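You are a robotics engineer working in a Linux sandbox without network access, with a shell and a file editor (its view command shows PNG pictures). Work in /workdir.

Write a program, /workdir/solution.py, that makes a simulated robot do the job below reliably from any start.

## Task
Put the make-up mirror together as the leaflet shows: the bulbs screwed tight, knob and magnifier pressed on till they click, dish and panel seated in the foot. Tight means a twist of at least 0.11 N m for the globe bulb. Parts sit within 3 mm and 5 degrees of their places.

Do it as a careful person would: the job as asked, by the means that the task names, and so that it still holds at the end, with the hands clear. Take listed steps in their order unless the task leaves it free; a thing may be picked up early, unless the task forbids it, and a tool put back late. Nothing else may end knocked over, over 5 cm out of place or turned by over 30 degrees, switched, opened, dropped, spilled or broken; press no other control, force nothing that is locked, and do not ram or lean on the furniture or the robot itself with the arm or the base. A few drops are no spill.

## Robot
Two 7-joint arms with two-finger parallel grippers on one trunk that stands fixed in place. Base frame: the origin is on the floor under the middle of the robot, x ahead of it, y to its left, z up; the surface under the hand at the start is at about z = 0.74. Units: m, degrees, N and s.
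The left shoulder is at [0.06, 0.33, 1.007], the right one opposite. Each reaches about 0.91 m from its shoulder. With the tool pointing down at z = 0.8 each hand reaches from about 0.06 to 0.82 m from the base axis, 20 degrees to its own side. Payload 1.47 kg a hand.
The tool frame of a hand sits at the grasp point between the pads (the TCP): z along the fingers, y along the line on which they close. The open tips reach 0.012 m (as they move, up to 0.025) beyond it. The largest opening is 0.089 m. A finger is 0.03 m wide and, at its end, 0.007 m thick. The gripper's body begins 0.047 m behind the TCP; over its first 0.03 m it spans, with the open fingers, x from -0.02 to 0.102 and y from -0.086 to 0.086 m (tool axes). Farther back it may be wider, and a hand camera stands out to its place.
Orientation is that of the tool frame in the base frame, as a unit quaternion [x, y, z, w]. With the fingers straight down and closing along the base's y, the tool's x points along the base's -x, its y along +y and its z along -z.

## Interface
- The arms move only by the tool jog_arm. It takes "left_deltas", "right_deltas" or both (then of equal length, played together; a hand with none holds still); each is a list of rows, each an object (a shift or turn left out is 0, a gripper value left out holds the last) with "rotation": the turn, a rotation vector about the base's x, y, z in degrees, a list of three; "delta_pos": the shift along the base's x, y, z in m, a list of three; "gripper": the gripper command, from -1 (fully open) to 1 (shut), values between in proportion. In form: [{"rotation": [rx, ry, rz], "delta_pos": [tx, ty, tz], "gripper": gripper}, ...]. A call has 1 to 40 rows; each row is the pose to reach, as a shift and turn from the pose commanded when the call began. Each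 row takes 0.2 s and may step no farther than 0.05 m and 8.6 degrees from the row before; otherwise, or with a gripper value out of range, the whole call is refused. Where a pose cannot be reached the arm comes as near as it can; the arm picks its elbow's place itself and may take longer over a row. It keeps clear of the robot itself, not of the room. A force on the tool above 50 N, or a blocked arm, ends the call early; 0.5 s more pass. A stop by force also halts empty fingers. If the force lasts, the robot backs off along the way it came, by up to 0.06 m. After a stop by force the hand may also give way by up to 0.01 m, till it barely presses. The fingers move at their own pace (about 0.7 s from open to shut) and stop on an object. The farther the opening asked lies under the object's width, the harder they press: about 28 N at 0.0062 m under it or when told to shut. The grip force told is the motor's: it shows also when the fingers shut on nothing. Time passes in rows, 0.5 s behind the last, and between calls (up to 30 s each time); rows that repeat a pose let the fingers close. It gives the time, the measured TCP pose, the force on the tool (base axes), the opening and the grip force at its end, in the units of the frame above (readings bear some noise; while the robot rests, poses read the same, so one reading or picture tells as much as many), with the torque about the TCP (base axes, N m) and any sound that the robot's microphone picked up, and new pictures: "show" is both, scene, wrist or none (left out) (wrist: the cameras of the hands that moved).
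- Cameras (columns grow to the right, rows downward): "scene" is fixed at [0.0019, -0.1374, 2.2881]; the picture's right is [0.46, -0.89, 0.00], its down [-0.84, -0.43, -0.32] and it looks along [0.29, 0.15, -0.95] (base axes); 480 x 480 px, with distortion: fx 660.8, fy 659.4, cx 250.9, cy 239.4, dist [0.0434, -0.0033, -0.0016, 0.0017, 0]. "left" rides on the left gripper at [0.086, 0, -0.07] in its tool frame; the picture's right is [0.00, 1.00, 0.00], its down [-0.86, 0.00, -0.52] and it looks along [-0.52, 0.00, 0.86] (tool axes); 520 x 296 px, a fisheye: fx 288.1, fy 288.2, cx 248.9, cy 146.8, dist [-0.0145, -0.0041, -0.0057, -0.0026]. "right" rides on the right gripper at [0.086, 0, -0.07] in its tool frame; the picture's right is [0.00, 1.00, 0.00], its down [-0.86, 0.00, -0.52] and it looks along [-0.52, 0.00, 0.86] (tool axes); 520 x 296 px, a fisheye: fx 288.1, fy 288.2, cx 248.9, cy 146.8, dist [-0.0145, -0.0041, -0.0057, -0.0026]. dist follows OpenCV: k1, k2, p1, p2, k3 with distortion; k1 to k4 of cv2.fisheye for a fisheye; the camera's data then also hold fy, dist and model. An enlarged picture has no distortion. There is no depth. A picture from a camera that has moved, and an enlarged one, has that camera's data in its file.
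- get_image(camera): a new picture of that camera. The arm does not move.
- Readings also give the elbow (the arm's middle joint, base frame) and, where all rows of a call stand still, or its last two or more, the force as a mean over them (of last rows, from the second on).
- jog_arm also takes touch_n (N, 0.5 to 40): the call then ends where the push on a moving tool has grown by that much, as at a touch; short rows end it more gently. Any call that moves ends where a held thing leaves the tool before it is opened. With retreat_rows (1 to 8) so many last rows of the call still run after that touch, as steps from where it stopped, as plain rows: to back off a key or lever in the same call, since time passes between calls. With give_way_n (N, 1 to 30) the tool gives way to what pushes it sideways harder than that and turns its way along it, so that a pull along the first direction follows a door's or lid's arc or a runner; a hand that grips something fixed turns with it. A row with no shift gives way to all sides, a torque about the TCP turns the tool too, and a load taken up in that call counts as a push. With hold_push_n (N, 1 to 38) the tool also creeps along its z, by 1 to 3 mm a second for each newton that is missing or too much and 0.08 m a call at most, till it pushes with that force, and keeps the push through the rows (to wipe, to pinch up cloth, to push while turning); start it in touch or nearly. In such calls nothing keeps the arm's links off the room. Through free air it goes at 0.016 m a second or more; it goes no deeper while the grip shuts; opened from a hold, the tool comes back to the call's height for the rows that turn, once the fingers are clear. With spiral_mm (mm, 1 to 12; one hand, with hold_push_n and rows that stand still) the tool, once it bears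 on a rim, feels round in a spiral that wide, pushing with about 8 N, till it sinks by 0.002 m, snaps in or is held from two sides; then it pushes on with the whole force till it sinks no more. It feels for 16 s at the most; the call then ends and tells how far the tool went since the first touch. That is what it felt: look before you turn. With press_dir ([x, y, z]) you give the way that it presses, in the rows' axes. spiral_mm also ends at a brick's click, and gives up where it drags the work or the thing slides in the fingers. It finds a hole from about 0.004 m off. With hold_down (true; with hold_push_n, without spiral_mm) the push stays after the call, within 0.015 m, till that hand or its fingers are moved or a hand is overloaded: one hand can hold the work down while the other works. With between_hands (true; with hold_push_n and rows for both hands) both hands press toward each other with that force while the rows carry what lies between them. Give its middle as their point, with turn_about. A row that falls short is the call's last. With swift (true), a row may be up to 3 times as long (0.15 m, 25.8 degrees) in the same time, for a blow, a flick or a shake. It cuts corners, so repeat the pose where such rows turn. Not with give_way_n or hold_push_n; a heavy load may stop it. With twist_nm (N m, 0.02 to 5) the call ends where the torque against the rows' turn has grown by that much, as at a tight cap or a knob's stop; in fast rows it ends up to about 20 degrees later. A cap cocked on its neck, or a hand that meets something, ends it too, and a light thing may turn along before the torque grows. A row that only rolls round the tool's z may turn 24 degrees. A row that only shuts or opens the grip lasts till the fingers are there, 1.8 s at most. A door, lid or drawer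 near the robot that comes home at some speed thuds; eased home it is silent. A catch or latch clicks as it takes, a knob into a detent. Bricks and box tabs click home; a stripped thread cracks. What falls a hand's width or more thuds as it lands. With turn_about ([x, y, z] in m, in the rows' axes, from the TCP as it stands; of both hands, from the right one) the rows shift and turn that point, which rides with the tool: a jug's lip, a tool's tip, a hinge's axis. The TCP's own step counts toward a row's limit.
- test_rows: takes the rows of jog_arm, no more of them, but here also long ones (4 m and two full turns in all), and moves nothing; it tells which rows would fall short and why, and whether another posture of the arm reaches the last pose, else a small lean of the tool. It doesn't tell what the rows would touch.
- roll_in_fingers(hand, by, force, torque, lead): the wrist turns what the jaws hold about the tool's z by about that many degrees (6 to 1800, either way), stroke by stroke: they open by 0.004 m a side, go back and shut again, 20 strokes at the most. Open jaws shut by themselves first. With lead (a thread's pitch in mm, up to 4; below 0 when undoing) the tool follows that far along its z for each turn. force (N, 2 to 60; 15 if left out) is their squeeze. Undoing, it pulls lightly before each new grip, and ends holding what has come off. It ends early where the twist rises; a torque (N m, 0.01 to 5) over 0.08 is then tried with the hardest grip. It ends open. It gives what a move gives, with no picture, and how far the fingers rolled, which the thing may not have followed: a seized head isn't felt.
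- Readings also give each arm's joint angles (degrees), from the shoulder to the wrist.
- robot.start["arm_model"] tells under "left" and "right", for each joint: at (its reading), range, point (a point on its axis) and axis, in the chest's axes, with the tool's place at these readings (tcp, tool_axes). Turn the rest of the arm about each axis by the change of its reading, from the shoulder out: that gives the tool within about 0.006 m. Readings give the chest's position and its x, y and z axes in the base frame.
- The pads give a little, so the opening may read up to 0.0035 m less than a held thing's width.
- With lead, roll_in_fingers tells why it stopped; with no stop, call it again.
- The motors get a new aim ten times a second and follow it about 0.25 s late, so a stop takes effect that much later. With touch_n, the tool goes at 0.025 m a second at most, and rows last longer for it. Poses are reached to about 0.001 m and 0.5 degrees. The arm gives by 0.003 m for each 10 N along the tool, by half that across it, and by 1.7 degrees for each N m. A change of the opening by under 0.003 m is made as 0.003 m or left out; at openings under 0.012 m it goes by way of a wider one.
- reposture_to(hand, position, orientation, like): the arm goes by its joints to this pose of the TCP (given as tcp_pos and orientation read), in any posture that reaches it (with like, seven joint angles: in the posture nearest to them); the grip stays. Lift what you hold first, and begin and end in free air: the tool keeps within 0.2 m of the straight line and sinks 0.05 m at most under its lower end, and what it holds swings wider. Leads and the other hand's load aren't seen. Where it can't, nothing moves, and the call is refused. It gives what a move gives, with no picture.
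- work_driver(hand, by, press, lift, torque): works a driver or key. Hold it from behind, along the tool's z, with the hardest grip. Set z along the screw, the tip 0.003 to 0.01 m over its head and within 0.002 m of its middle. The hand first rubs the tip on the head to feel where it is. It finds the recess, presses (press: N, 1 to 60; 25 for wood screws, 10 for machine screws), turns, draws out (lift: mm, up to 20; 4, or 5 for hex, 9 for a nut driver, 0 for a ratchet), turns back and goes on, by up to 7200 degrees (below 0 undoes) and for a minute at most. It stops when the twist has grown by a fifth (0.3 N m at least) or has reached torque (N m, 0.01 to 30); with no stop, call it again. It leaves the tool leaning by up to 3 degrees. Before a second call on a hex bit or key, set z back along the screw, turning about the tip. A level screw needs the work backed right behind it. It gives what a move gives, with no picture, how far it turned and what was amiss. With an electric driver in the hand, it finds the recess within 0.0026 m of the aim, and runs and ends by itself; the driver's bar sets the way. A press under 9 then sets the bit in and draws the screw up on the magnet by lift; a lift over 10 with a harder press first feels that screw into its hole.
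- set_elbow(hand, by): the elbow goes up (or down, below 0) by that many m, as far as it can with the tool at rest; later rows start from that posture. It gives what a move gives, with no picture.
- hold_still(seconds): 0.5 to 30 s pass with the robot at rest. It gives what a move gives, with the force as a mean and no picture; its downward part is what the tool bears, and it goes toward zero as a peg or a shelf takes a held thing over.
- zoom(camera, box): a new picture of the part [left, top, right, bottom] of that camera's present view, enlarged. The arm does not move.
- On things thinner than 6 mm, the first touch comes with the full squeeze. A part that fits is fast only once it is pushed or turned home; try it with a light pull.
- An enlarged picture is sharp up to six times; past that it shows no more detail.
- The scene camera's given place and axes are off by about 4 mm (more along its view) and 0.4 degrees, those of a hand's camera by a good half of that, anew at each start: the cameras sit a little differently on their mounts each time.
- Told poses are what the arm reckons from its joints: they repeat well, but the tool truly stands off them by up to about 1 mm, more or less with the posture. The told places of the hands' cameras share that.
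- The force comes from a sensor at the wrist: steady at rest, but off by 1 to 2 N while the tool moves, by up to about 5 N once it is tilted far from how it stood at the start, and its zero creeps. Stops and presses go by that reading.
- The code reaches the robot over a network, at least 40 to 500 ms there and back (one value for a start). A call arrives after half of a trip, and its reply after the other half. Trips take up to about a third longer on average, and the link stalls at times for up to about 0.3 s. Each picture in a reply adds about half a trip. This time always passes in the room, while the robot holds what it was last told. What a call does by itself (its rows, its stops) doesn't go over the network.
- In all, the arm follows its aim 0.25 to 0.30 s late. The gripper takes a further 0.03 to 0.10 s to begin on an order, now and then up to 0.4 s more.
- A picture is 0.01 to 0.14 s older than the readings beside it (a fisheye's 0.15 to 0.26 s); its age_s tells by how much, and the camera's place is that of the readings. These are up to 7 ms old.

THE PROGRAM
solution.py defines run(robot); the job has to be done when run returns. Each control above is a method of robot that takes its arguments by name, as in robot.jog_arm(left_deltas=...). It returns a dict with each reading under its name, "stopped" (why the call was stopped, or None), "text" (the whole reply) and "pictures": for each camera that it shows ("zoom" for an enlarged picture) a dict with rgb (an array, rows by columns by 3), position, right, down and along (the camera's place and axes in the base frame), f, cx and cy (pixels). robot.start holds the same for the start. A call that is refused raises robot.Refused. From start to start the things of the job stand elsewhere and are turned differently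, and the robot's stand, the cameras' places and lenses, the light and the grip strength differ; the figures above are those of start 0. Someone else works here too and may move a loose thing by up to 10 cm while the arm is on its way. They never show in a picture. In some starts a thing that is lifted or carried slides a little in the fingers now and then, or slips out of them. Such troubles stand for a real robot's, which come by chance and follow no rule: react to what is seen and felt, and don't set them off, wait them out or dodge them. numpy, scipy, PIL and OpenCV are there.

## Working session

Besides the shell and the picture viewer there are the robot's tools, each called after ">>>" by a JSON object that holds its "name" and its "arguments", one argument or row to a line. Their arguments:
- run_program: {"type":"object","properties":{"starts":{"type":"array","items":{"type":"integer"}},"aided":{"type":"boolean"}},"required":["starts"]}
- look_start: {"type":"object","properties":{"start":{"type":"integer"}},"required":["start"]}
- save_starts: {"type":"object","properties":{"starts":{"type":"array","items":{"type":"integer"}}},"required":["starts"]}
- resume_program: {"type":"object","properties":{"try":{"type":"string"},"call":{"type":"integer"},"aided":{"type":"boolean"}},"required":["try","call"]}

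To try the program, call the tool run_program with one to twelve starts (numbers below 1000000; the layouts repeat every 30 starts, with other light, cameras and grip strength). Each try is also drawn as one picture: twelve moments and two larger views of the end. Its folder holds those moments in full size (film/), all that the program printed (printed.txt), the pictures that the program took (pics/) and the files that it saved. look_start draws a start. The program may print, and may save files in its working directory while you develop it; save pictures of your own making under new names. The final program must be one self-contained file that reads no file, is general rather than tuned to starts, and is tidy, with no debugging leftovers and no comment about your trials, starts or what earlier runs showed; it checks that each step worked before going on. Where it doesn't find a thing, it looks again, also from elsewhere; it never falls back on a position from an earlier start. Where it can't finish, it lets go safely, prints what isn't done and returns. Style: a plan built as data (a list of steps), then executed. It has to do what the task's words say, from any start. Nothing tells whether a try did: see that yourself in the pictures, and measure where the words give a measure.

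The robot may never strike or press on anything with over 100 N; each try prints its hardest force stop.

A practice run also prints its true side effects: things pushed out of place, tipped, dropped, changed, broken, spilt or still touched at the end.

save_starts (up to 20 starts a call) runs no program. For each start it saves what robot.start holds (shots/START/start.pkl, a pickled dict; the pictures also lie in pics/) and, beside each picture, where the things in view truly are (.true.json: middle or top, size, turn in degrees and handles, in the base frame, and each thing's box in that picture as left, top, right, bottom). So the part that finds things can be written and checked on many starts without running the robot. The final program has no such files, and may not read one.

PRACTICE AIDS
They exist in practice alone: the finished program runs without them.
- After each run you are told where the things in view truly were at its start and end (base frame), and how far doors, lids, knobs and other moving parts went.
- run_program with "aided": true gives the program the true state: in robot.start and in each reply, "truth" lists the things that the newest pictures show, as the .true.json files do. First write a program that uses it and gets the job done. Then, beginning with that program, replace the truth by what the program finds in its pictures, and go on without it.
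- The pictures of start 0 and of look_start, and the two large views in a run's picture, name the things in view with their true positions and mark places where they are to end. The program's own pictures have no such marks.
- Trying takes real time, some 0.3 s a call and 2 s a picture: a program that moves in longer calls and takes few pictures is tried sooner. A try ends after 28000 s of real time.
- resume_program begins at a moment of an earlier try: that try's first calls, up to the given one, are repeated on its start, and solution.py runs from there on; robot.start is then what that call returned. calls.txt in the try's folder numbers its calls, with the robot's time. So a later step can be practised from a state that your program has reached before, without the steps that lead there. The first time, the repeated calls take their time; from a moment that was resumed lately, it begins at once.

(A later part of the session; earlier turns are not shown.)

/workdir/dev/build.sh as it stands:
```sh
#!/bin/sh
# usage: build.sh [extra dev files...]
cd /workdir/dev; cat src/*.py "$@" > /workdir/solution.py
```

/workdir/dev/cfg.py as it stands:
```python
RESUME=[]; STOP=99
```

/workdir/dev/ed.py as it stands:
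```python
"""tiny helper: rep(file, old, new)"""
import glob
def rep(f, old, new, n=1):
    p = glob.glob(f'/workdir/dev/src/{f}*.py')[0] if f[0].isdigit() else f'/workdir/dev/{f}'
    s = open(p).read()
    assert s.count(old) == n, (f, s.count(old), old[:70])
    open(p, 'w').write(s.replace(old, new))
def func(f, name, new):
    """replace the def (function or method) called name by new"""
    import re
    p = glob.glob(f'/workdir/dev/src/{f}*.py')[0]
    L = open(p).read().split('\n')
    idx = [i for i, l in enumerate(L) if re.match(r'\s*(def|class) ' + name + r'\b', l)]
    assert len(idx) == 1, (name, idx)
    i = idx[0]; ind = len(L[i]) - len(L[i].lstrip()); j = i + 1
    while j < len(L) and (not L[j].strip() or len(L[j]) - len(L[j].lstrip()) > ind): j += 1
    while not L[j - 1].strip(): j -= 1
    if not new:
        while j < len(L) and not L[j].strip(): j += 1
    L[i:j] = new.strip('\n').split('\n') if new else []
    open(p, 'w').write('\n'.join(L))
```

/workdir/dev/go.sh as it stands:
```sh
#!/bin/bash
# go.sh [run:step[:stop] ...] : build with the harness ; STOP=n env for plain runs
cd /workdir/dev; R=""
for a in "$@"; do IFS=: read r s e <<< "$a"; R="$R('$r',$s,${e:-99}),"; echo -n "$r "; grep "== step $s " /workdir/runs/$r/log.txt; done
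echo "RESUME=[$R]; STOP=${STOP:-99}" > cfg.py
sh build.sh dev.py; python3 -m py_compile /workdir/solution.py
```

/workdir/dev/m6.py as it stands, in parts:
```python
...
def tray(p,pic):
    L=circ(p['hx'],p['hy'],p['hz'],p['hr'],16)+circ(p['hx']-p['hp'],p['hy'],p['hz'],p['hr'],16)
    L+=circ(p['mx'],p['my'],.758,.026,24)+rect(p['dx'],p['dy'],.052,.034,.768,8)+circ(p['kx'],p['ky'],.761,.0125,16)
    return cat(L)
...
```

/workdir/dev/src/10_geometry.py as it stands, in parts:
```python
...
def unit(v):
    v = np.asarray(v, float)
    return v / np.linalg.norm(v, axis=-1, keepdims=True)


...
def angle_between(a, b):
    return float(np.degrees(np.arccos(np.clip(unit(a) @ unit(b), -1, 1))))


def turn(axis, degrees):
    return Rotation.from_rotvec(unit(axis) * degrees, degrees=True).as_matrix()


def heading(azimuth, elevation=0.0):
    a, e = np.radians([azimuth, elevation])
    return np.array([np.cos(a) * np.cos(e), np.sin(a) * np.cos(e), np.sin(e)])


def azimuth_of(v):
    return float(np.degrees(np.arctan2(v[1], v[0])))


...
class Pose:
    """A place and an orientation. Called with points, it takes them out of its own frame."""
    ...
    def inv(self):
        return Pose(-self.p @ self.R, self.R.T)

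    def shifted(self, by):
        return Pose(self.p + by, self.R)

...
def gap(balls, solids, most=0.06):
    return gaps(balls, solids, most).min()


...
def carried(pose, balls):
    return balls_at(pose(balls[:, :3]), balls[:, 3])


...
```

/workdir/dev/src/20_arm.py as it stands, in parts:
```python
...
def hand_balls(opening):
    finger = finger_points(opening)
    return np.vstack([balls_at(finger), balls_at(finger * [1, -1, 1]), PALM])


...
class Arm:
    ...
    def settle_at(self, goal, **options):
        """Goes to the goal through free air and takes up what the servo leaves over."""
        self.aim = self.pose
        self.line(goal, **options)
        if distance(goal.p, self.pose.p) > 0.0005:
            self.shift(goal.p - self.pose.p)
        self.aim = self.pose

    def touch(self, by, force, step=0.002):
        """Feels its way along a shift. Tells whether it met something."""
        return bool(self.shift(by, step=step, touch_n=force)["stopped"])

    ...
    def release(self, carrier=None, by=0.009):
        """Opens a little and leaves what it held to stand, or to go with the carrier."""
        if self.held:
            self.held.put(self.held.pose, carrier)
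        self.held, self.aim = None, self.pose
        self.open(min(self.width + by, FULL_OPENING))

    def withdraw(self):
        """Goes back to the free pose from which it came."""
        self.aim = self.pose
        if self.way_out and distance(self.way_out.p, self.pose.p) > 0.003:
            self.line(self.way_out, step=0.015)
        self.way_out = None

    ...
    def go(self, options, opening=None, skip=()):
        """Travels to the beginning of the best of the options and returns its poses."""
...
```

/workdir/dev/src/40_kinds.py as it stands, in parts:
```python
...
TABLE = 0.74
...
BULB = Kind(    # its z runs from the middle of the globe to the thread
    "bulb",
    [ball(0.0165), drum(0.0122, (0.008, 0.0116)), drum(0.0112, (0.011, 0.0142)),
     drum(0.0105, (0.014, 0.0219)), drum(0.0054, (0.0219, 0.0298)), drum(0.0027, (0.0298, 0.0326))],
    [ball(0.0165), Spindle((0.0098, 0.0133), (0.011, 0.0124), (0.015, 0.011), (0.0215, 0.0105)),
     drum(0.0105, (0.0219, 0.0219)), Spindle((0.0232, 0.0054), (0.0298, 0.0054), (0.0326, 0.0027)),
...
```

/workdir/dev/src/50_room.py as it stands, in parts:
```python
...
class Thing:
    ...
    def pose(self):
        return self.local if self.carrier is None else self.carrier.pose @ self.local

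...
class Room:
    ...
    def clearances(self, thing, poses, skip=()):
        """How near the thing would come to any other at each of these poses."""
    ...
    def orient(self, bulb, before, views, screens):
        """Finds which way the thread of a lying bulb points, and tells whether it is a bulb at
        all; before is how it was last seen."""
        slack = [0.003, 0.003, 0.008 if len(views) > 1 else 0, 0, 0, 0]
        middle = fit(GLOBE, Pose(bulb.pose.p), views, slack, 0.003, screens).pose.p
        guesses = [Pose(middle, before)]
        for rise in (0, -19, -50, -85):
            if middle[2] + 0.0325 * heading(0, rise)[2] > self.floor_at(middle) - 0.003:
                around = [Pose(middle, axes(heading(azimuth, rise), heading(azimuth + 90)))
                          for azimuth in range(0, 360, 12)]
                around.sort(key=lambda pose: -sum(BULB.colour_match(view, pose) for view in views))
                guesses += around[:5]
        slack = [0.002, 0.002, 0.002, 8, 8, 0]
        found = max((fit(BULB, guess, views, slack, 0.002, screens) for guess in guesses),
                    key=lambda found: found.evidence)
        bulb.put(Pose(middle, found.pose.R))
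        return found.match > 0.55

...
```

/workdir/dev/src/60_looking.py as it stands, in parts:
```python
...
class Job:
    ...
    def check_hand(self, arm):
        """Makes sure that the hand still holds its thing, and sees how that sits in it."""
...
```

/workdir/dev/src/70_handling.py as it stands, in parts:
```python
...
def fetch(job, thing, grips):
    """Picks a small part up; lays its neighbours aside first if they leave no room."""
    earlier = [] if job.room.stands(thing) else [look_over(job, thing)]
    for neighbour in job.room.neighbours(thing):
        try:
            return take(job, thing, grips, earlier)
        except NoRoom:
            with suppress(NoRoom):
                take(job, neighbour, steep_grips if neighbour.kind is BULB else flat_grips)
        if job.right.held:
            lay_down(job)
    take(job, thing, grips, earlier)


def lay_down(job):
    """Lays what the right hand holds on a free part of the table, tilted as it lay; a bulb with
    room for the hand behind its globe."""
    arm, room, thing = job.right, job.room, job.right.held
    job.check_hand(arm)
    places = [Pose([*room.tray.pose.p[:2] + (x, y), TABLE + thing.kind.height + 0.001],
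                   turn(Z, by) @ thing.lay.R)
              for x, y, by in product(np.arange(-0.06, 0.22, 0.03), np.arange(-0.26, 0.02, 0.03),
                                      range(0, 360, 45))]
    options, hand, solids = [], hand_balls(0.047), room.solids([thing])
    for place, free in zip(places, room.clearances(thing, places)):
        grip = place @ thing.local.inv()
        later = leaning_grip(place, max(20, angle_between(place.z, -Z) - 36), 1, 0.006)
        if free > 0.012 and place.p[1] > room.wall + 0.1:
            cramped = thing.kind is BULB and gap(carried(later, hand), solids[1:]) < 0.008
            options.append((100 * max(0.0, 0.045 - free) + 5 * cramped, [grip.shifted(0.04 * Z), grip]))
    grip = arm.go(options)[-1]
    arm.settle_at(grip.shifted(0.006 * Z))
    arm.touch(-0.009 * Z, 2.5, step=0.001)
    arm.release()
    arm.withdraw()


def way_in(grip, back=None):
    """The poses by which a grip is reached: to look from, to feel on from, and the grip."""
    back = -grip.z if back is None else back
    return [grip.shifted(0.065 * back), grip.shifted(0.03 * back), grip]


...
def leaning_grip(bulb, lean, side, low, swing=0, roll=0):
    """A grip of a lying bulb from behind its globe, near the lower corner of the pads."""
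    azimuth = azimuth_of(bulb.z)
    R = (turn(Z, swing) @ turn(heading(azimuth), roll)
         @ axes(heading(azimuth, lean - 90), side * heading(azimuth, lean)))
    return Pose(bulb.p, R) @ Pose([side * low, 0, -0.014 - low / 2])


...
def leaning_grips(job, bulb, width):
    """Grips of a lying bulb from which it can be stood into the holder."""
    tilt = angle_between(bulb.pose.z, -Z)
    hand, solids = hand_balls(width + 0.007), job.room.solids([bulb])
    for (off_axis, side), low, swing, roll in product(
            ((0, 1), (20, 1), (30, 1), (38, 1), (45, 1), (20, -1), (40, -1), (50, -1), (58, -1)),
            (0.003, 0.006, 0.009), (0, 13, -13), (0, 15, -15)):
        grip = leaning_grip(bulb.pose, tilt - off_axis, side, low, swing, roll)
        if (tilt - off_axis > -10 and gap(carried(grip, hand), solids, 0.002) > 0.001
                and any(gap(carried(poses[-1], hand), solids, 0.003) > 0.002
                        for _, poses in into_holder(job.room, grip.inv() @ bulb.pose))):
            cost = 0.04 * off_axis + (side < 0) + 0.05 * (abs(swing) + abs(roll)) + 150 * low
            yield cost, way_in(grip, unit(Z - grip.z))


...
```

```bash
cd /workdir/dev; cat src/80_steps.py
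```

```text
# ------------------------------------------------------------------------------- the steps

FOOT_GRIP = 0.0645      # from the slot to the front face
ROUND_FOOT = lattice(both(0.12), both(0.06), [-0.02, 0.15])     # the frame for its pictures
GLOBE_IN_HAND = np.array([0, 0, 0.015])
AT_MOUTH = 0.03         # how far a globe is from the panel where its thread begins
PITCH = 0.0025
TIGHT = 0.19            # N m; the task asks for 0.11


def bulb_grip(panel, socket, roll=0.0, turned=0.0):
    """The hand on the axis of a bulb in its socket; at no roll the camera is on top."""
    globe = panel(socket + (AT_MOUTH - PITCH * turned / 360) * Z)
    return Pose(globe, turn(-panel.z, roll) @ axes(-panel.z, Z)) @ Pose(-GLOBE_IN_HAND)


def find_work_place(job):
    """A free place where the mirror faces the robot and the right hand reaches every socket."""
    room, hand = job.room, hand_balls(0.04)
    nearest = max(0.42, room.tray.pose.p[0] - 0.055)
    places = [flat([x, y, TABLE + FOOT.height], yaw) for x, y, yaw in product(
        np.arange(nearest, 0.67, 0.015), np.arange(-0.1, 0.26, 0.008), (-90, -80, -70, -60))]
    staying = [room.tray, room.foam, room.leaflet, room.magnifier]
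    staying += [bulb for bulb in room.bulbs if not room.stands(bulb)]
    staying = [solid for thing in staying for solid in thing.solids()]
    rated = []
    for place, free in zip(places, room.clearances(room.foot, places)):
        panel = place @ IN_SLOT
        if free > 0.01 and distance(place(RECESS)[:2], job.right.chain.points[0, :2]) < 0.695:
            lowest = [min(gap(carried(bulb_grip(panel, socket, roll), hand), staying, 0.02)
                          for roll in (-90, -60, -30, 0)) for socket in SOCKETS[[0, 3]]]
            behind = gap(carried(place, FOOT.balls()), room.leaflet.solids(), 0.04)
            holder = gap(carried(panel.inv(), balls_at(room.holes())), PANEL.body, 0.1)
            rated.append((100 * max(0.0, 0.025 - free) + 150 * (0.04 - sum(lowest))
                          + 70 * (0.04 - behind) + 80 * (0.1 - holder) + 4 * abs(place.p[0] - 0.5)
                          + 0.01 * (azimuth_of(place.x) + 90), place))
    best, tried = (np.inf, None), []
    for cost, place in sorted(rated, key=lambda option: option[0]):
        if len(tried) < 30 and all(distance(place.p, other.p) > 0.025
                                   or angle_between(place.x, other.x) > 15 for other in tried):
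            tried.append(place)
            for socket in SOCKETS[[0, 3, 2]]:
                if cost < best[0]:
                    grips = [bulb_grip(place @ IN_SLOT, socket, roll) for roll in (-100, -55, -10)]
                    cost += job.right.posture([grips[0].shifted(-0.04 * grips[0].z), *grips],
                                              [room.foot, room.panel, *room.bulbs])[0] / 2
            best = min(best, (cost, place), key=lambda option: option[0])
    if best[1] is None:
        raise Trouble("there is no free place to build the mirror")
    return best[1]


def foot_paths(job):
    """Ways for the foot to its work place, as low as clears all else, each with its cost."""
    start, goal = job.room.foot.pose, job.work_place
    least = start.turn_to(goal)[2]
    for height, by in product((0.014, 0.03, 0.067), (least, least - 360 * np.sign(least))):
        shares = np.linspace(0, 1, 4 + int(abs(by) / 12))
        path = [flat([*(start.p + share * (goal.p - start.p))[:2], goal.p[2] + height],
                     azimuth_of(start.x) + share * by) for share in shares]
        if job.room.clearances(job.room.foot, path).min() > 0.007:
            yield 30 * height + abs(by) / 90, path + [goal]


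def set_foot_down(arm, place):
    foot = arm.held
    place = flat([*place.p[:2], TABLE + FOOT.height], azimuth_of(place.x))
    arm.line(place.shifted(0.006 * Z) @ foot.local.inv(), step=0.006)
    arm.touch(-0.011 * Z, 8, step=0.001)
    arm.way_out = arm.pose.shifted(0.08 * Z)
    arm.release(by=0.006)
    foot.put(place)
    arm.withdraw()


def grip_foot(job):
    """Takes the foot by one finger in its slot, with a free hand that can carry it all the way."""
    foot = job.room.foot
    job.work_place = find_work_place(job)
    in_foot = [Pose([0, -0.02475, fingertip(FOOT_GRIP) - 0.009], axes(-Z, side * X))
               for side in (1, -1)]
    options = [(cost, way_in(foot.pose @ grip) + [pose @ grip for pose in path])
               for (cost, path), grip in product(foot_paths(job), in_foot)]
    for arm in (job.left, job.right):
        if not arm.held:
            arm.other.park()
            with suppress(NoRoom):
                grip = corrected(job, arm, foot, arm.go(options, FOOT_GRIP + 0.006, [foot])[2])
                reach(arm, grip.shifted(0.02 * Z), foot)
                return close_on(arm, foot, 0.02 * Z, corrected(job, arm, foot, grip), FOOT_GRIP)
    raise NoRoom("no hand can carry the foot")


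def place_foot(job):
    """Stands the foot where the mirror is built."""
    foot = job.room.foot
    if not foot.carrier:
        grip_foot(job)
    arm = foot.carrier
    paths = [[pose @ foot.local.inv() for pose in path]
             for _, path in sorted(foot_paths(job), key=lambda option: option[0])]
    poses = next(filter(arm.can_follow, paths), None)
    if poses is None:
        set_foot_down(arm, foot.pose)
        raise Trouble("there is no clear way for the foot")
    arm.way_out = None
    arm.line(poses[0], step=0.006)
    arm.play([(a.toward(b, share), None) for a, b in zip(poses, poses[1:-1])
              for share in np.linspace(0, 1, 4 + int(distance(a.p, b.p) / 0.02))[1:]])
    set_foot_down(arm, job.work_place)
    job.look(arm, foot)
    if not is_near(foot.pose, job.work_place, 0.008, 5):
        raise Trouble("the foot is not at its work place")
    job.foot_placed = True
    if arm is job.left:
        arm.park()


def put_on_foot(job, name, seat, lead, rest):
    """Lowers the knob onto its shaft or the dish into its recess."""
    arm, foot, thing = job.right, job.room.foot, getattr(job.room, name)
    if thing.carrier is not foot:
        if arm.held is not thing:
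            fetch(job, thing, flat_grips)
        job.check_hand(arm)
        grips = [foot.pose @ seat @ flat((0, 0, 0), by) @ thing.local.inv()
                 for by in range(0, 360, thing.kind.period or 30)]
        _, grip = arm.go([(0, [grip.shifted(0.035 * Z), grip]) for grip in grips])
        goal = corrected(job, arm, foot, grip) @ thing.local
        job.check_hand(arm)
        thing.snaps = arm.snaps
        if insert(arm, goal, -Z, lead, 4) > rest + 0.003:
            raise Trouble(f"the {name} does not go into its place")
        arm.release(foot)
        thing.put(goal.shifted(rest * Z), foot)
        arm.withdraw()
    else:
        arm.aim_camera(thing.pose.p, [(0, thing.pose.p + 0.2 * heading(azimuth, 70))
                                      for azimuth in (180, 225, 270)])
    job.look(arm, foot)
    job.confirm(arm, thing)


def press_home(job, name):
    """Presses on a part with the shut fingertips, harder and harder, till it clicks."""
    arm, thing = job.right, getattr(job.room, name)
    face = thing.pose
    if arm.snaps == thing.snaps:
        tips = [Pose(face((fingertip(0) + 0.004) * Z), face.R @ axes(-Z, heading(azimuth)))
                for azimuth in range(0, 360, 30)]
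        _, near = arm.go([(0, [pose.shifted(0.025 * face.z), pose]) for pose in tips], 0, [thing])
        if job.steadied:
            bear_down(job, 35)
        arm.settle_at(near)
        if not arm.touch(-0.014 * face.z, 3, step=0.001):
            raise Trouble(f"the {name} is not under the fingers")
        for force in (18, 25, 31, 35, 38):
            if arm.snaps == thing.snaps:
                arm.push(force)
        arm.withdraw()
    if arm.snaps == thing.snaps:
        raise Trouble(f"the {name} does not click")
    thing.home = True


def hook(panel, tilt, slant, opening):
    """The left hand at the panel's left edge, slanting down, with that edge raised by tilt."""
    edge = np.array([0.07, 0.04, -0.018]) + 0.18 * heading(180, tilt)
    R = axes(heading(0, -slant), Y)
    up = heading(0, 90 - slant)
    return panel @ Pose(edge + up * opening / 2 + (0.035 - fingertip(opening)) * R[:, 2], R)


def raising(lying):
    """The poses and openings with which a finger under the panel's edge raises that edge."""
    return [(hook(lying, tilt, slant, opening), opening) for tilt, slant, opening in (
        (0, 35, 0.054), (3, 33, 0.054), (6, 27, 0.054), (9, 21, 0.054), (13, 15, 0.054),
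        (13, 15, 0.044), (13, 15, 0.034), (13, 15, 0.024), (13, 15, 0.018))]


def way_up(lying):
    """The hand's way under the lying panel, and on with it till it is upright."""
    under = hook(lying, 0, 35, 0.054).shifted(-0.001 * Z)
    lifted = hook(lying, 0, 0, 0.018).shifted(0.24 * Z)
    return [under.shifted(0.07 * Z - 0.07 * under.z), under.shifted(-0.05 * under.z), under,
            lifted.shifted(-0.17 * Z), *[lifted.turned(lifted.z, by, lifted.p) for by in (0, 45, 90)]]


def lift_panel(job):
    """Gets one finger under the panel's edge, raises that edge, grips it and stands the panel up."""
    arm, panel = job.left, job.room.panel
    job.right.park()
    arm.aim_camera(panel.pose.p, [(0, panel.pose.p + 0.3 * heading(180, 75))])
    job.look(arm, panel)
    arm.go([(0, way_up(panel.pose))], 0.054, [panel, job.room.foam])
    job.measure(arm, panel, [arm.view()], [0.004, 0.004, 0, 0, 0, 2])
    _, near, under, low, lifted, _, upright = way_up(panel.pose)
    arm.line(near)
    if arm.touch(under.p - arm.pose.p, 5) and distance(under.p, arm.pose.p) > 0.005:
        raise Trouble("the finger does not get under the panel")
    for pose, opening in raising(panel.pose)[1:]:
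        arm.line(pose, step=0.004, swing=3, opening=opening)
    arm.grip(0.018)
    panel.lay = panel.pose
    arm.take_over(panel)
    panel.local, arm.way_out = hook(Pose(), 0, 0, 0.018).inv(), None
    arm.line(low, step=0.005, swing=3)
    arm.line(lifted, step=0.02)
    arm.line(upright, swing=6)


def lay_panel_back(job):
    arm, panel = job.left, job.room.panel
    hover, near, _, low, lifted, _, _ = way_up(panel.lay)
    arm.go([(0, [lifted, low])])
    arm.line(low, step=0.015)
    for pose, opening in raising(panel.lay)[::-1]:
        arm.line(pose, step=0.004, swing=3, opening=opening)
    arm.held, arm.way_out = None, hover
    panel.put(panel.lay)
    arm.line(near, step=0.01)
    arm.withdraw()


def watch(job, target, azimuths):
    """A picture of the mirror by the right camera, from the front and a little above."""
    foot = job.room.foot.pose
    job.right.aim_camera(target, [(0.3 * i + abs(rise - 32) / 15 + abs(far - 0.3) * 20,
                                   target + far * heading(azimuth_of(-foot.y) + azimuth, rise))
                                  for (i, azimuth), rise, far
                                  in product(enumerate(azimuths), (32, 45), (0.3, 0.25))])
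    return job.right.view(foot(ROUND_FOOT))


def seat_panel(job):
    arm, panel, foot = job.left, job.room.panel, job.room.foot
    if arm.held is not panel:
        lift_panel(job)
    if not arm.holds():
        raise Trouble("the panel has left the fingers")
    grip = foot.pose @ IN_SLOT @ panel.local.inv()
    arm.go([(0, [grip.shifted(0.05 * Z), grip])], skip=[foot])
    views = [watch(job, foot.pose(0.05 * Z), azimuths) for azimuths in ((10, 20, 30), (55, 45, 65))]
    job.measure(job.right, foot, views, [0.004, 0.004, 0.001, 0, 0, 2])
    job.measure(job.right, panel, [job.align(job.right, foot, view) for view in views],
                [0.01, 0.01, 0.004, 3, 3, 5])
    arm.settle_at((foot.pose @ IN_SLOT @ panel.local.inv()).shifted(0.034 * Z), step=0.01, swing=3)
    view = job.align(job.right, foot, job.right.view(foot.pose(ROUND_FOOT)))
    job.measure(job.right, panel, [view], [0.002, 0.002, 0, 0, 0, 1])
    if insert(arm, foot.pose @ IN_SLOT, -Z, 0.027, 6) > 0.003:
        raise Trouble("the panel does not go into its slot")
    arm.way_out = arm.pose.shifted(-0.06 * arm.pose.z)
    arm.release(by=0.02)
    arm.withdraw()
    panel.put(foot.pose @ IN_SLOT)
    foot.put(foot.pose, panel)


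def steady(job):
    """The left hand takes the mirror by its top and presses it lightly into the foot."""
    arm, panel = job.left, job.room.panel
    if not job.steadied:
        grip = panel.pose @ Pose([0, 0.108, -0.009], axes(-Y, -X))
        hover, grip = arm.go([(0, [grip.shifted(0.07 * Z), grip])], 0.045, [panel])
        if arm.touch(grip.p - arm.pose.p, 5):
            raise Trouble("the fingers met something on their way to the panel's top")
        job.unloaded = arm.force
        arm.grip(0.018)
        job.steadied = True
    bear_down(job, 6)
    views = [watch(job, panel.pose(-0.03 * Y), azimuths) for azimuths in ((50, 40, 60), (10, 20, 30))]
    job.measure(job.right, panel, views, [0.003, 0.002, 0.003, 2, 2, 1],
                [panel.pose.shifted(-by * panel.pose.z) for by in (0.007, 0.014, 0.021)])


def bear_down(job, force):
    """The left hand presses the mirror straight down with that force."""
    job.left.bear(job.unloaded + force * Z, 2.5)


def start_bulb(job, socket):
    """Brings the bulb in hand to a socket and turns it till a light pull shows that it holds."""
    arm, panel = job.right, job.room.panel
    bulb = arm.held
    job.check_hand(arm)

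    def options():
        for roll in range(0, 360, 15):
            grips = [bulb_grip(panel.pose, socket, roll + more) @ Pose(GLOBE_IN_HAND) @ bulb.local.inv()
                     for more in (0, 45, 90)]
            yield 1 - grips[1].x[2], [grips[0].shifted(0.025 * panel.pose.z), *grips]

    _, grip, _, _ = arm.go(options())
    mouth = panel.pose.inv() @ grip @ bulb.local
    job.measure(arm, panel, [arm.view(panel.pose(socket + lattice(both(0.05), both(0.05), [0])))],
                [0.003, 0.003, 0.0005, 0, 0, 0])
    job.check_hand(arm)
    inward, free = -panel.pose.z, arm.force
    for _ in range(2):
        if insert(arm, panel.pose @ mouth, inward, 0.004, 2.5) > 0.003:
            raise Trouble("the bulb does not go into its socket")
        arm.bear(free - 3 * inward)
        arm.line(arm.aim.turned(inward, 90, bulb.pose.p).shifted(0.0006 * inward), swing=6)
        if is_caught(arm, inward, free):
            arm.bear(free)
            arm.release(panel, by=0.007)
            bulb.turned = 90.0
            return bulb
        arm.line(arm.aim.turned(inward, -90, bulb.pose.p), swing=6)
    raise Trouble("the bulb's thread does not take")


def is_caught(arm, inward, free):
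    """Pulls lightly at what the hand holds, and tells whether that stays where it is."""
    begin = arm.pose.p
    for by in (0.003, 0.002, 0.002, 0.002):
        arm.shift(-by * inward, step=0.001)
        if (arm.force - free) @ inward > 2.5:
            return True
        if (begin - arm.pose.p) @ inward > 0.004:
            break
    return False


def stroke_range(job, bulb, socket):
    """The rolls between which the hand can turn at this socket."""
    arm, panel = job.right, job.room.panel.pose
    now = bulb_grip(panel, socket).turn_to(arm.pose) @ -panel.z
    hand, solids = hand_balls(0.04), arm.obstacles([bulb])
    ends = []
    for way in (-5, 5):
        by = 0
        while abs(np.degrees(arm.q[6]) + by + way) < 170 and min(
                gap(carried(bulb_grip(panel, socket, now + by + way, turned), hand), solids)
                for turned in (0, 1080)) > 0.003:
            by += way
        ends.append(now + by)
    low, high = ends
    if high - low < 35:
        raise NoRoom("the hand has no room to turn the bulb")
    low = np.clip(now - 90, low, max(low, high - 175))
    return now, low, min(high, low + 175)


def tighten(job, bulb, socket):
    """Screws a started bulb in, stroke by stroke, till the twist shows that it is tight."""
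    arm, panel = job.right, job.room.panel.pose
    inward = -panel.z

    def grip(roll):
        return bulb_grip(panel, socket, roll, min(bulb.turned, 1080))

    if distance(arm.pose.p, grip(0).p) > 0.015:
        arm.go([(0, [grip(roll).shifted(-0.04 * inward), grip(roll), grip(roll + 60)])
                for roll in range(-150, 91, 30)], 0.04, [bulb])
    roll, low, high = stroke_range(job, bulb, socket)
    arm.way_out = grip(roll).shifted(-0.05 * inward)
    while bulb.turned < 1600:
        arm.line(grip(roll))
        arm.play([(arm.aim.turned(arm.aim.z, by, arm.aim.p), None)
                  for by in np.linspace(0, low - roll, 2 + int(abs(low - roll) / 20))[1:]])
        arm.grip(WIDTHS[BULB])
        slack, begin = arm.torque @ inward, arm.q[6]
        slow = bulb.turned + high - low > 750
        goal = bulb_grip(panel, socket, high - 10, min(bulb.turned + high - low, 1080))
        reply = arm.line(goal, swing=3 if slow else 8, twist_nm=0.08 if slow else 0.15)
        for _ in range(5 * bool(reply["stopped"])):
            if slack - arm.torque @ inward < TIGHT:
                arm.line(arm.aim.turned(inward, 2, arm.aim.p))
        twist, by = slack - arm.torque @ inward, np.degrees(arm.q[6] - begin)
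        bulb.turned, roll = bulb.turned + by, low + by
        arm.open(0.04)
        arm.way_out = grip(roll).shifted(-0.05 * inward)
        if twist >= TIGHT:
            arm.withdraw()
            if bulb.turned < 700:
                raise Trouble("the bulb jams before it is home")
            bulb.put(bulb_grip(panel, socket, 0, 1080) @ Pose(GLOBE_IN_HAND), job.room.panel)
            bulb.home = True
            return
    raise Trouble("the bulb does not get tight")


def fit_bulb(job, number):
    arm, room, socket = job.right, job.room, SOCKETS[number]
    while number not in job.in_socket:
        bulb = arm.held or min((bulb for bulb in room.bulbs if not bulb.carrier),
                               key=lambda bulb: (not room.stands(bulb), -bulb.pose.p[1]))
        if not arm.held and room.stands(bulb):
            fetch(job, bulb, upright_grips)
        elif not arm.held or angle_between(bulb.local.z, Z) > 18:
            stand_up(job, bulb)
        else:
            job.in_socket[number] = start_bulb(job, socket)
    tighten(job, job.in_socket[number], socket)


def put_on_peg(job):
    arm, panel, thing = job.right, job.room.panel, job.room.magnifier
    if arm.held is not thing:
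        fetch(job, thing, flat_grips)
    job.check_hand(arm)
    grips = [panel.pose @ ON_PEG @ flat((0, 0, 0), by) @ thing.local.inv() for by in range(0, 360, 5)]
    _, grip = arm.go([(1 - grip.x[2], [grip.shifted(0.045 * panel.pose.z), grip]) for grip in grips])
    seat = panel.pose.inv() @ grip @ thing.local
    job.measure(arm, panel, [arm.view()], [0.003, 0.003, 0.0005, 0, 0, 0])
    job.check_hand(arm)
    bear_down(job, 22)
    thing.snaps = arm.snaps
    if insert(arm, panel.pose @ seat, -panel.pose.z, 0.007, 4) > 0.0045:
        raise Trouble("the magnifier does not go onto its peg")
    arm.push(15)
    arm.release(panel, by=0.007)
    arm.withdraw()


def clear_hands(job):
    job.right.withdraw()
    job.right.park()
    if job.steadied:
        bear_down(job, 3)
        job.left.release(by=0.025)
        job.left.way_out, job.steadied = job.left.pose.shifted(0.07 * Z), False
    job.left.withdraw()
    job.left.park()
```

```bash
cd /workdir/dev; python3 - <<'EOF'
from ed import *
rep('70', """            cost = 0.04 * off_axis + (side < 0) + 0.05 * (abs(swing) + abs(roll)) + 150 * low
            yield cost, way_in(grip, unit(Z - grip.z))""", """            cost = 0.04 * off_axis + (side < 0) + 0.05 * (abs(swing) + abs(roll))
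            yield cost + 100 * low + 2 * (low > 0.007), way_in(grip, unit(Z - grip.z))""")
rep('50', "for rise in (0, -19, -50, -85):", "for rise in (80, 50, 25, 0, -19, -50, -85):")
func('70', 'lay_down', '''
def lay_down(job):
    """Lays what the right hand holds on a free part of the table, tilted as it lay; a bulb with
    its thread lowered and with room for the hand behind its globe."""
    arm, room, thing = job.right, job.room, job.right.held
    job.check_hand(arm)
    R, rise = thing.lay.R, 90 - angle_between(thing.lay.z, Z)
    if thing.kind is BULB and rise > 0:
        R = turn(heading(azimuth_of(thing.lay.z) + 90), min(40, rise + 10)) @ R
    places = [Pose([*room.tray.pose.p[:2] + (x, y), TABLE + thing.kind.height + 0.001], turn(Z, by) @ R)
              for x, y, by in product(np.arange(-0.06, 0.22, 0.03), np.arange(-0.26, 0.02, 0.03),
                                      range(0, 360, 45))]
    options, hand, solids = [], hand_balls(0.047), room.solids([thing])
    for place, free in zip(places, room.clearances(thing, places)):
        grip = place @ thing.local.inv()
        later = leaning_grip(place, max(20, angle_between(place.z, -Z) - 36), 1, 0.006)
        if free > 0.012 and place.p[1] > room.wall + 0.1:
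            cramped = thing.kind is BULB and gap(carried(later, hand), solids[1:]) < 0.008
            options.append((100 * max(0.0, 0.045 - free) + 5 * cramped, [grip.shifted(0.04 * Z), grip]))
    grip = arm.go(options)[-1]
    arm.settle_at(grip.shifted(0.006 * Z))
    arm.touch(-0.009 * Z, 2.5, step=0.001)
    arm.release()
    arm.withdraw()
''')
EOF
cat dev.py; cat off.py; ls /workdir/runs | tail -30
```

```text
# ======== development harness (not part of the final program)
import pickle as _pk, sys as _sys, types as _ty, time as _tm, os as _os, traceback as _tb
_LOG = open('log.txt', 'w', buffering=1)
_N = [0, 0.0]; _TR = [None]
def _log(*a): _LOG.write(' '.join(map(str, a)) + '\n')
def _f(v, k=4): return '[' + ' '.join(f'{x:.{k}f}' for x in np.ravel(v)) + ']'
_call0 = Arm.call
def _call(self, control, **k):
    try: r = _call0(self, control, **k)
    except Trouble as e:
        _log('   REFUSED', e, _f(np.degrees(self.q), 0), _f(k.get('like', []), 0), _f(k.get('position', []), 3)); raise
    _TR[0] = r.get('truth', _TR[0])
    _N[0] += 1; _N[1] = r.get('clock', _N[1])
    if control in ('jog_arm', 'reposture_to'):
        ex = [l[:200] for l in r['text'].split('\n') if l and not l.startswith(('left_', 'right_', 'chest', 'clock', 'stops so')) and 'allow a turn' not in l and 'as much as was asked' not in l] + ['STOP'] * bool(r['stopped'])
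        o = {a: (round(b, 3) if isinstance(b, float) else b) for a, b in k.items() if a not in ('hand', 'position', 'orientation', 'like', 'left_deltas', 'right_deltas', 'press_dir')}
        _log(f'   .{_N[0]} {_N[1]:.0f}s {self.side[0]} {control[:3]}', _f(self.pose.p), f'w{self.opening:.4f} F', _f(self.force, 1), f'Tz{self.torque @ self.pose.z:.2f}', _f(np.degrees(self.q), 0) if control[0] == 'r' else f'j7 {np.degrees(self.q[6]):.0f}', o or '', *ex)
    return r
Arm.call = _call
def _overlay(name, views, thing):
    for i, v in enumerate(views):
        im = (255 * (v.rgb[..., ::-1] / 255) ** .7).astype(np.uint8).copy()
        P, T = thing.kind.outline(v, thing.pose); body = thing.kind.body; P = thing.pose(P); P = P[v.shows(P, [b.moved(thing.pose) for b in body])]
        for p in v.pixels(P): cv2.circle(im, (int(p[0] * 16), int(p[1] * 16)), 14, (0, 255, 0), -1, cv2.LINE_AA, 4)
        cv2.imwrite(f'v{_N[0]:04d}_{name}_{thing.name}{i}.jpg', im)
_fit0 = fit; _last = []
def fit(outline, guess, views, *a, **k):
    f = _fit0(outline, guess, views, *a, **k); _last.append((f, views)); del _last[:-20]; return f
def _wrap(name):
    f0 = getattr(Job, name)
    def f(self, arm, thing, *a, **k):
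        before = thing.pose; del _last[:]; ok = 'FAIL'
        try:
            r = f0(self, arm, thing, *a, **k); ok = ''; return r
        finally:
            d = (arm.pose.R.T if thing.carrier is arm else np.eye(3))
            _log(f'  {name} {ok} #{_N[0]} {thing.name}', _f(thing.pose.p), 'd', _f(1000 * d @ (thing.pose.p - before.p), 1), 'rot', _f(d @ before.turn_to(thing.pose), 1) if thing.kind.period else _f(thing.pose.z, 2), 'm', _f([x[0].match for x in _last[:6]], 2), 'seen', _f([x[0].seen for x in _last[:1]], 2))
            if _last:
                _overlay(name + ok, _last[-1][1], thing)
                _pk.dump(dict(before=(before.p, before.R), after=(thing.pose.p, thing.pose.R), held=thing.carrier is arm, truth=_TR[0], views=[dict(png=cv2.imencode('.png', v.picture['rgb'])[1], pic={k: x for k, x in v.picture.items() if k != 'rgb'}, tool=(v.tool.p, v.tool.R), opening=v.opening, lens=(arm.lens.p, arm.lens.R), wood=v.wood) for v in _last[-1][1]]), open(f'p{_N[0]:04d}_{name}_{thing.name}.pkl', 'wb'))
    setattr(Job, name, f)
_wrap('look'); _wrap('measure'); _wrap('confirm')
_rate0 = Arm.rate
def _rate(self, options, *a, **k):
    t = _tm.time(); options = list(options); r = _rate0(self, options, *a, **k)
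    if len(options) > 40 or r[0] > 8: _log(f'  rate {_sys._getframe(1).f_back and _sys._getframe(2).f_code.co_name} {len(options)} options cost {r[0]:.1f} {_tm.time() - t:.1f}s', *([_f(r[1][-1].z, 2), _f(r[1][-1].x, 2)] if r[1] else []))
    return r
Arm.rate = _rate
_stock0 = take_stock
def take_stock(job, arm, view, target):
    t = _tm.time(); m = job.room.missing(); _stock0(job, arm, view, target)
    if m: _log(f'  stock {_tm.time() - t:.0f}s wall {job.room.wall:.3f}', *[f'{x.name} {_f(x.pose.p, 3)} {azimuth_of(x.pose.z if x.kind is BULB else x.pose.x):.0f}' for x in m if not x.lost])
_i0 = insert
def insert(arm, seat, way, lead, force):
    n = _N[0]; s = _i0(arm, seat, way, lead, force); d = arm.held.pose.p - seat.p
    _log(f'  insert {arm.held.name} lead {lead:.3f} short {1000 * s:.1f} lateral', _f(1000 * (d - (d @ way) * way), 1), 'calls', _N[0] - n); return s
_t0 = tighten
def tighten(job, bulb, socket):
    _t0(job, bulb, socket); _log(f'  tight after {bulb.turned:.0f}')
def print(*a): _log('!!', *a); _sys.stdout.write(' '.join(map(str, a)) + '\n')
_KINDS = {n: v for n, v in globals().items() if isinstance(v, Kind)}
def _io(robot, name, job=None):
    m = _ty.ModuleType(Job.__module__); m.__dict__.update(globals()); keep = _sys.modules.get(Job.__module__); _sys.modules[Job.__module__] = m
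    class P(_pk.Pickler):
        def persistent_id(s, o): return 'robot' if o is robot else next((n for n, v in _KINDS.items() if v is o), None) if isinstance(o, Kind) else None
    class U(_pk.Unpickler):
        def persistent_load(s, i): return robot if i == 'robot' else _KINDS[i]
        def find_class(s, mod, n): return globals()[n] if n in globals() and isinstance(globals()[n], type) and not mod.startswith(('numpy', 'scipy')) else super().find_class(mod, n)
    try:
        if job is None: return U(open(name, 'rb')).load()
        P(open(name, 'wb')).dump(job)
    finally:
        if keep: _sys.modules[Job.__module__] = keep
exec(open('/workdir/dev/cfg.py').read())
_run0, _attempt0, _Job0 = run, attempt, Job
def attempt(job, step):
    i = PLAN.index(step)
    if RESUME and not RESUME[1] <= i <= (RESUME[2:] or [99])[0] or i > STOP: return True
    _io(job.right.robot, f'state{i}.pkl', (job, _N[0]))
    _log(f'== step {i} {step.name} at call {_N[0]} {_N[1]:.0f}s real {_tm.time() - _T0:.0f}')
    return _attempt0(job, step)
def run(robot):
    global _T0
    _T0 = _tm.time()
    global RESUME
    if RESUME:
        saved = [(r, *_io(robot, f'/workdir/runs/{r[0]}/state{r[1]}.pkl')) for r in RESUME]
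        RESUME, job, _N[0] = min(saved, key=lambda s: distance(s[1].right.pose.p, robot.start['right_tcp_pos']) + distance(s[1].left.pose.p, robot.start['left_tcp_pos']))
        def init(self, robot):
            self.__dict__.update(job.__dict__)
            for a in (self.left, self.right): a.read(robot.start)
        Job.__init__ = init
    try: _run0(robot)
    except Exception: _log(_tb.format_exc()); raise
    _log(f'== end {_N[0]} calls {_N[1]:.0f}s real {_tm.time() - _T0:.0f}')
"""offline access to a saved state:  from off import *; job=load('019_start0',2)"""
import os,sys,glob,time,pickle
os.chdir('/tmp')
exec(''.join(open(f).read() for f in sorted(glob.glob('/workdir/dev/src/*.py')))+open('/workdir/dev/dev.py').read())
del print
np.set_printoptions(precision=4,suppress=True,linewidth=170)
class Rob:
    class Refused(Exception): pass
def load(run,step): return _io(Rob(),f'/workdir/runs/{run}/state{step}.pkl')[0]

def shot(f):
    d=pickle.load(open(f,'rb')); vs=[]
    for v in d['views']:
        class A: pose=Pose(*v['tool']); opening=v['opening']; lens=Pose(*v['lens']); wood=v['wood']
        vs.append(View(dict(v['pic'],rgb=cv2.imdecode(v['png'],1)),A))
    return vs,Pose(*d['before']),Pose(*d['after']),d
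io=_io
024_start4
025_start1
026_start4
027_start1
027_start2
027_start3
027_start4
027_start5
027_start6
028_start10
028_start11
028_start12
028_start13
028_start2
028_start3
028_start5
028_start7
028_start8
028_start9
029_start10
029_start13
029_start14
029_start15
029_start16
029_start17
029_start18
029_start19
029_start3
029_start5
029_start7
```

```bash
cd /workdir/dev; ./go.sh; cat cfg.py; nproc
```

```text
RESUME=[]; STOP=99
2
```

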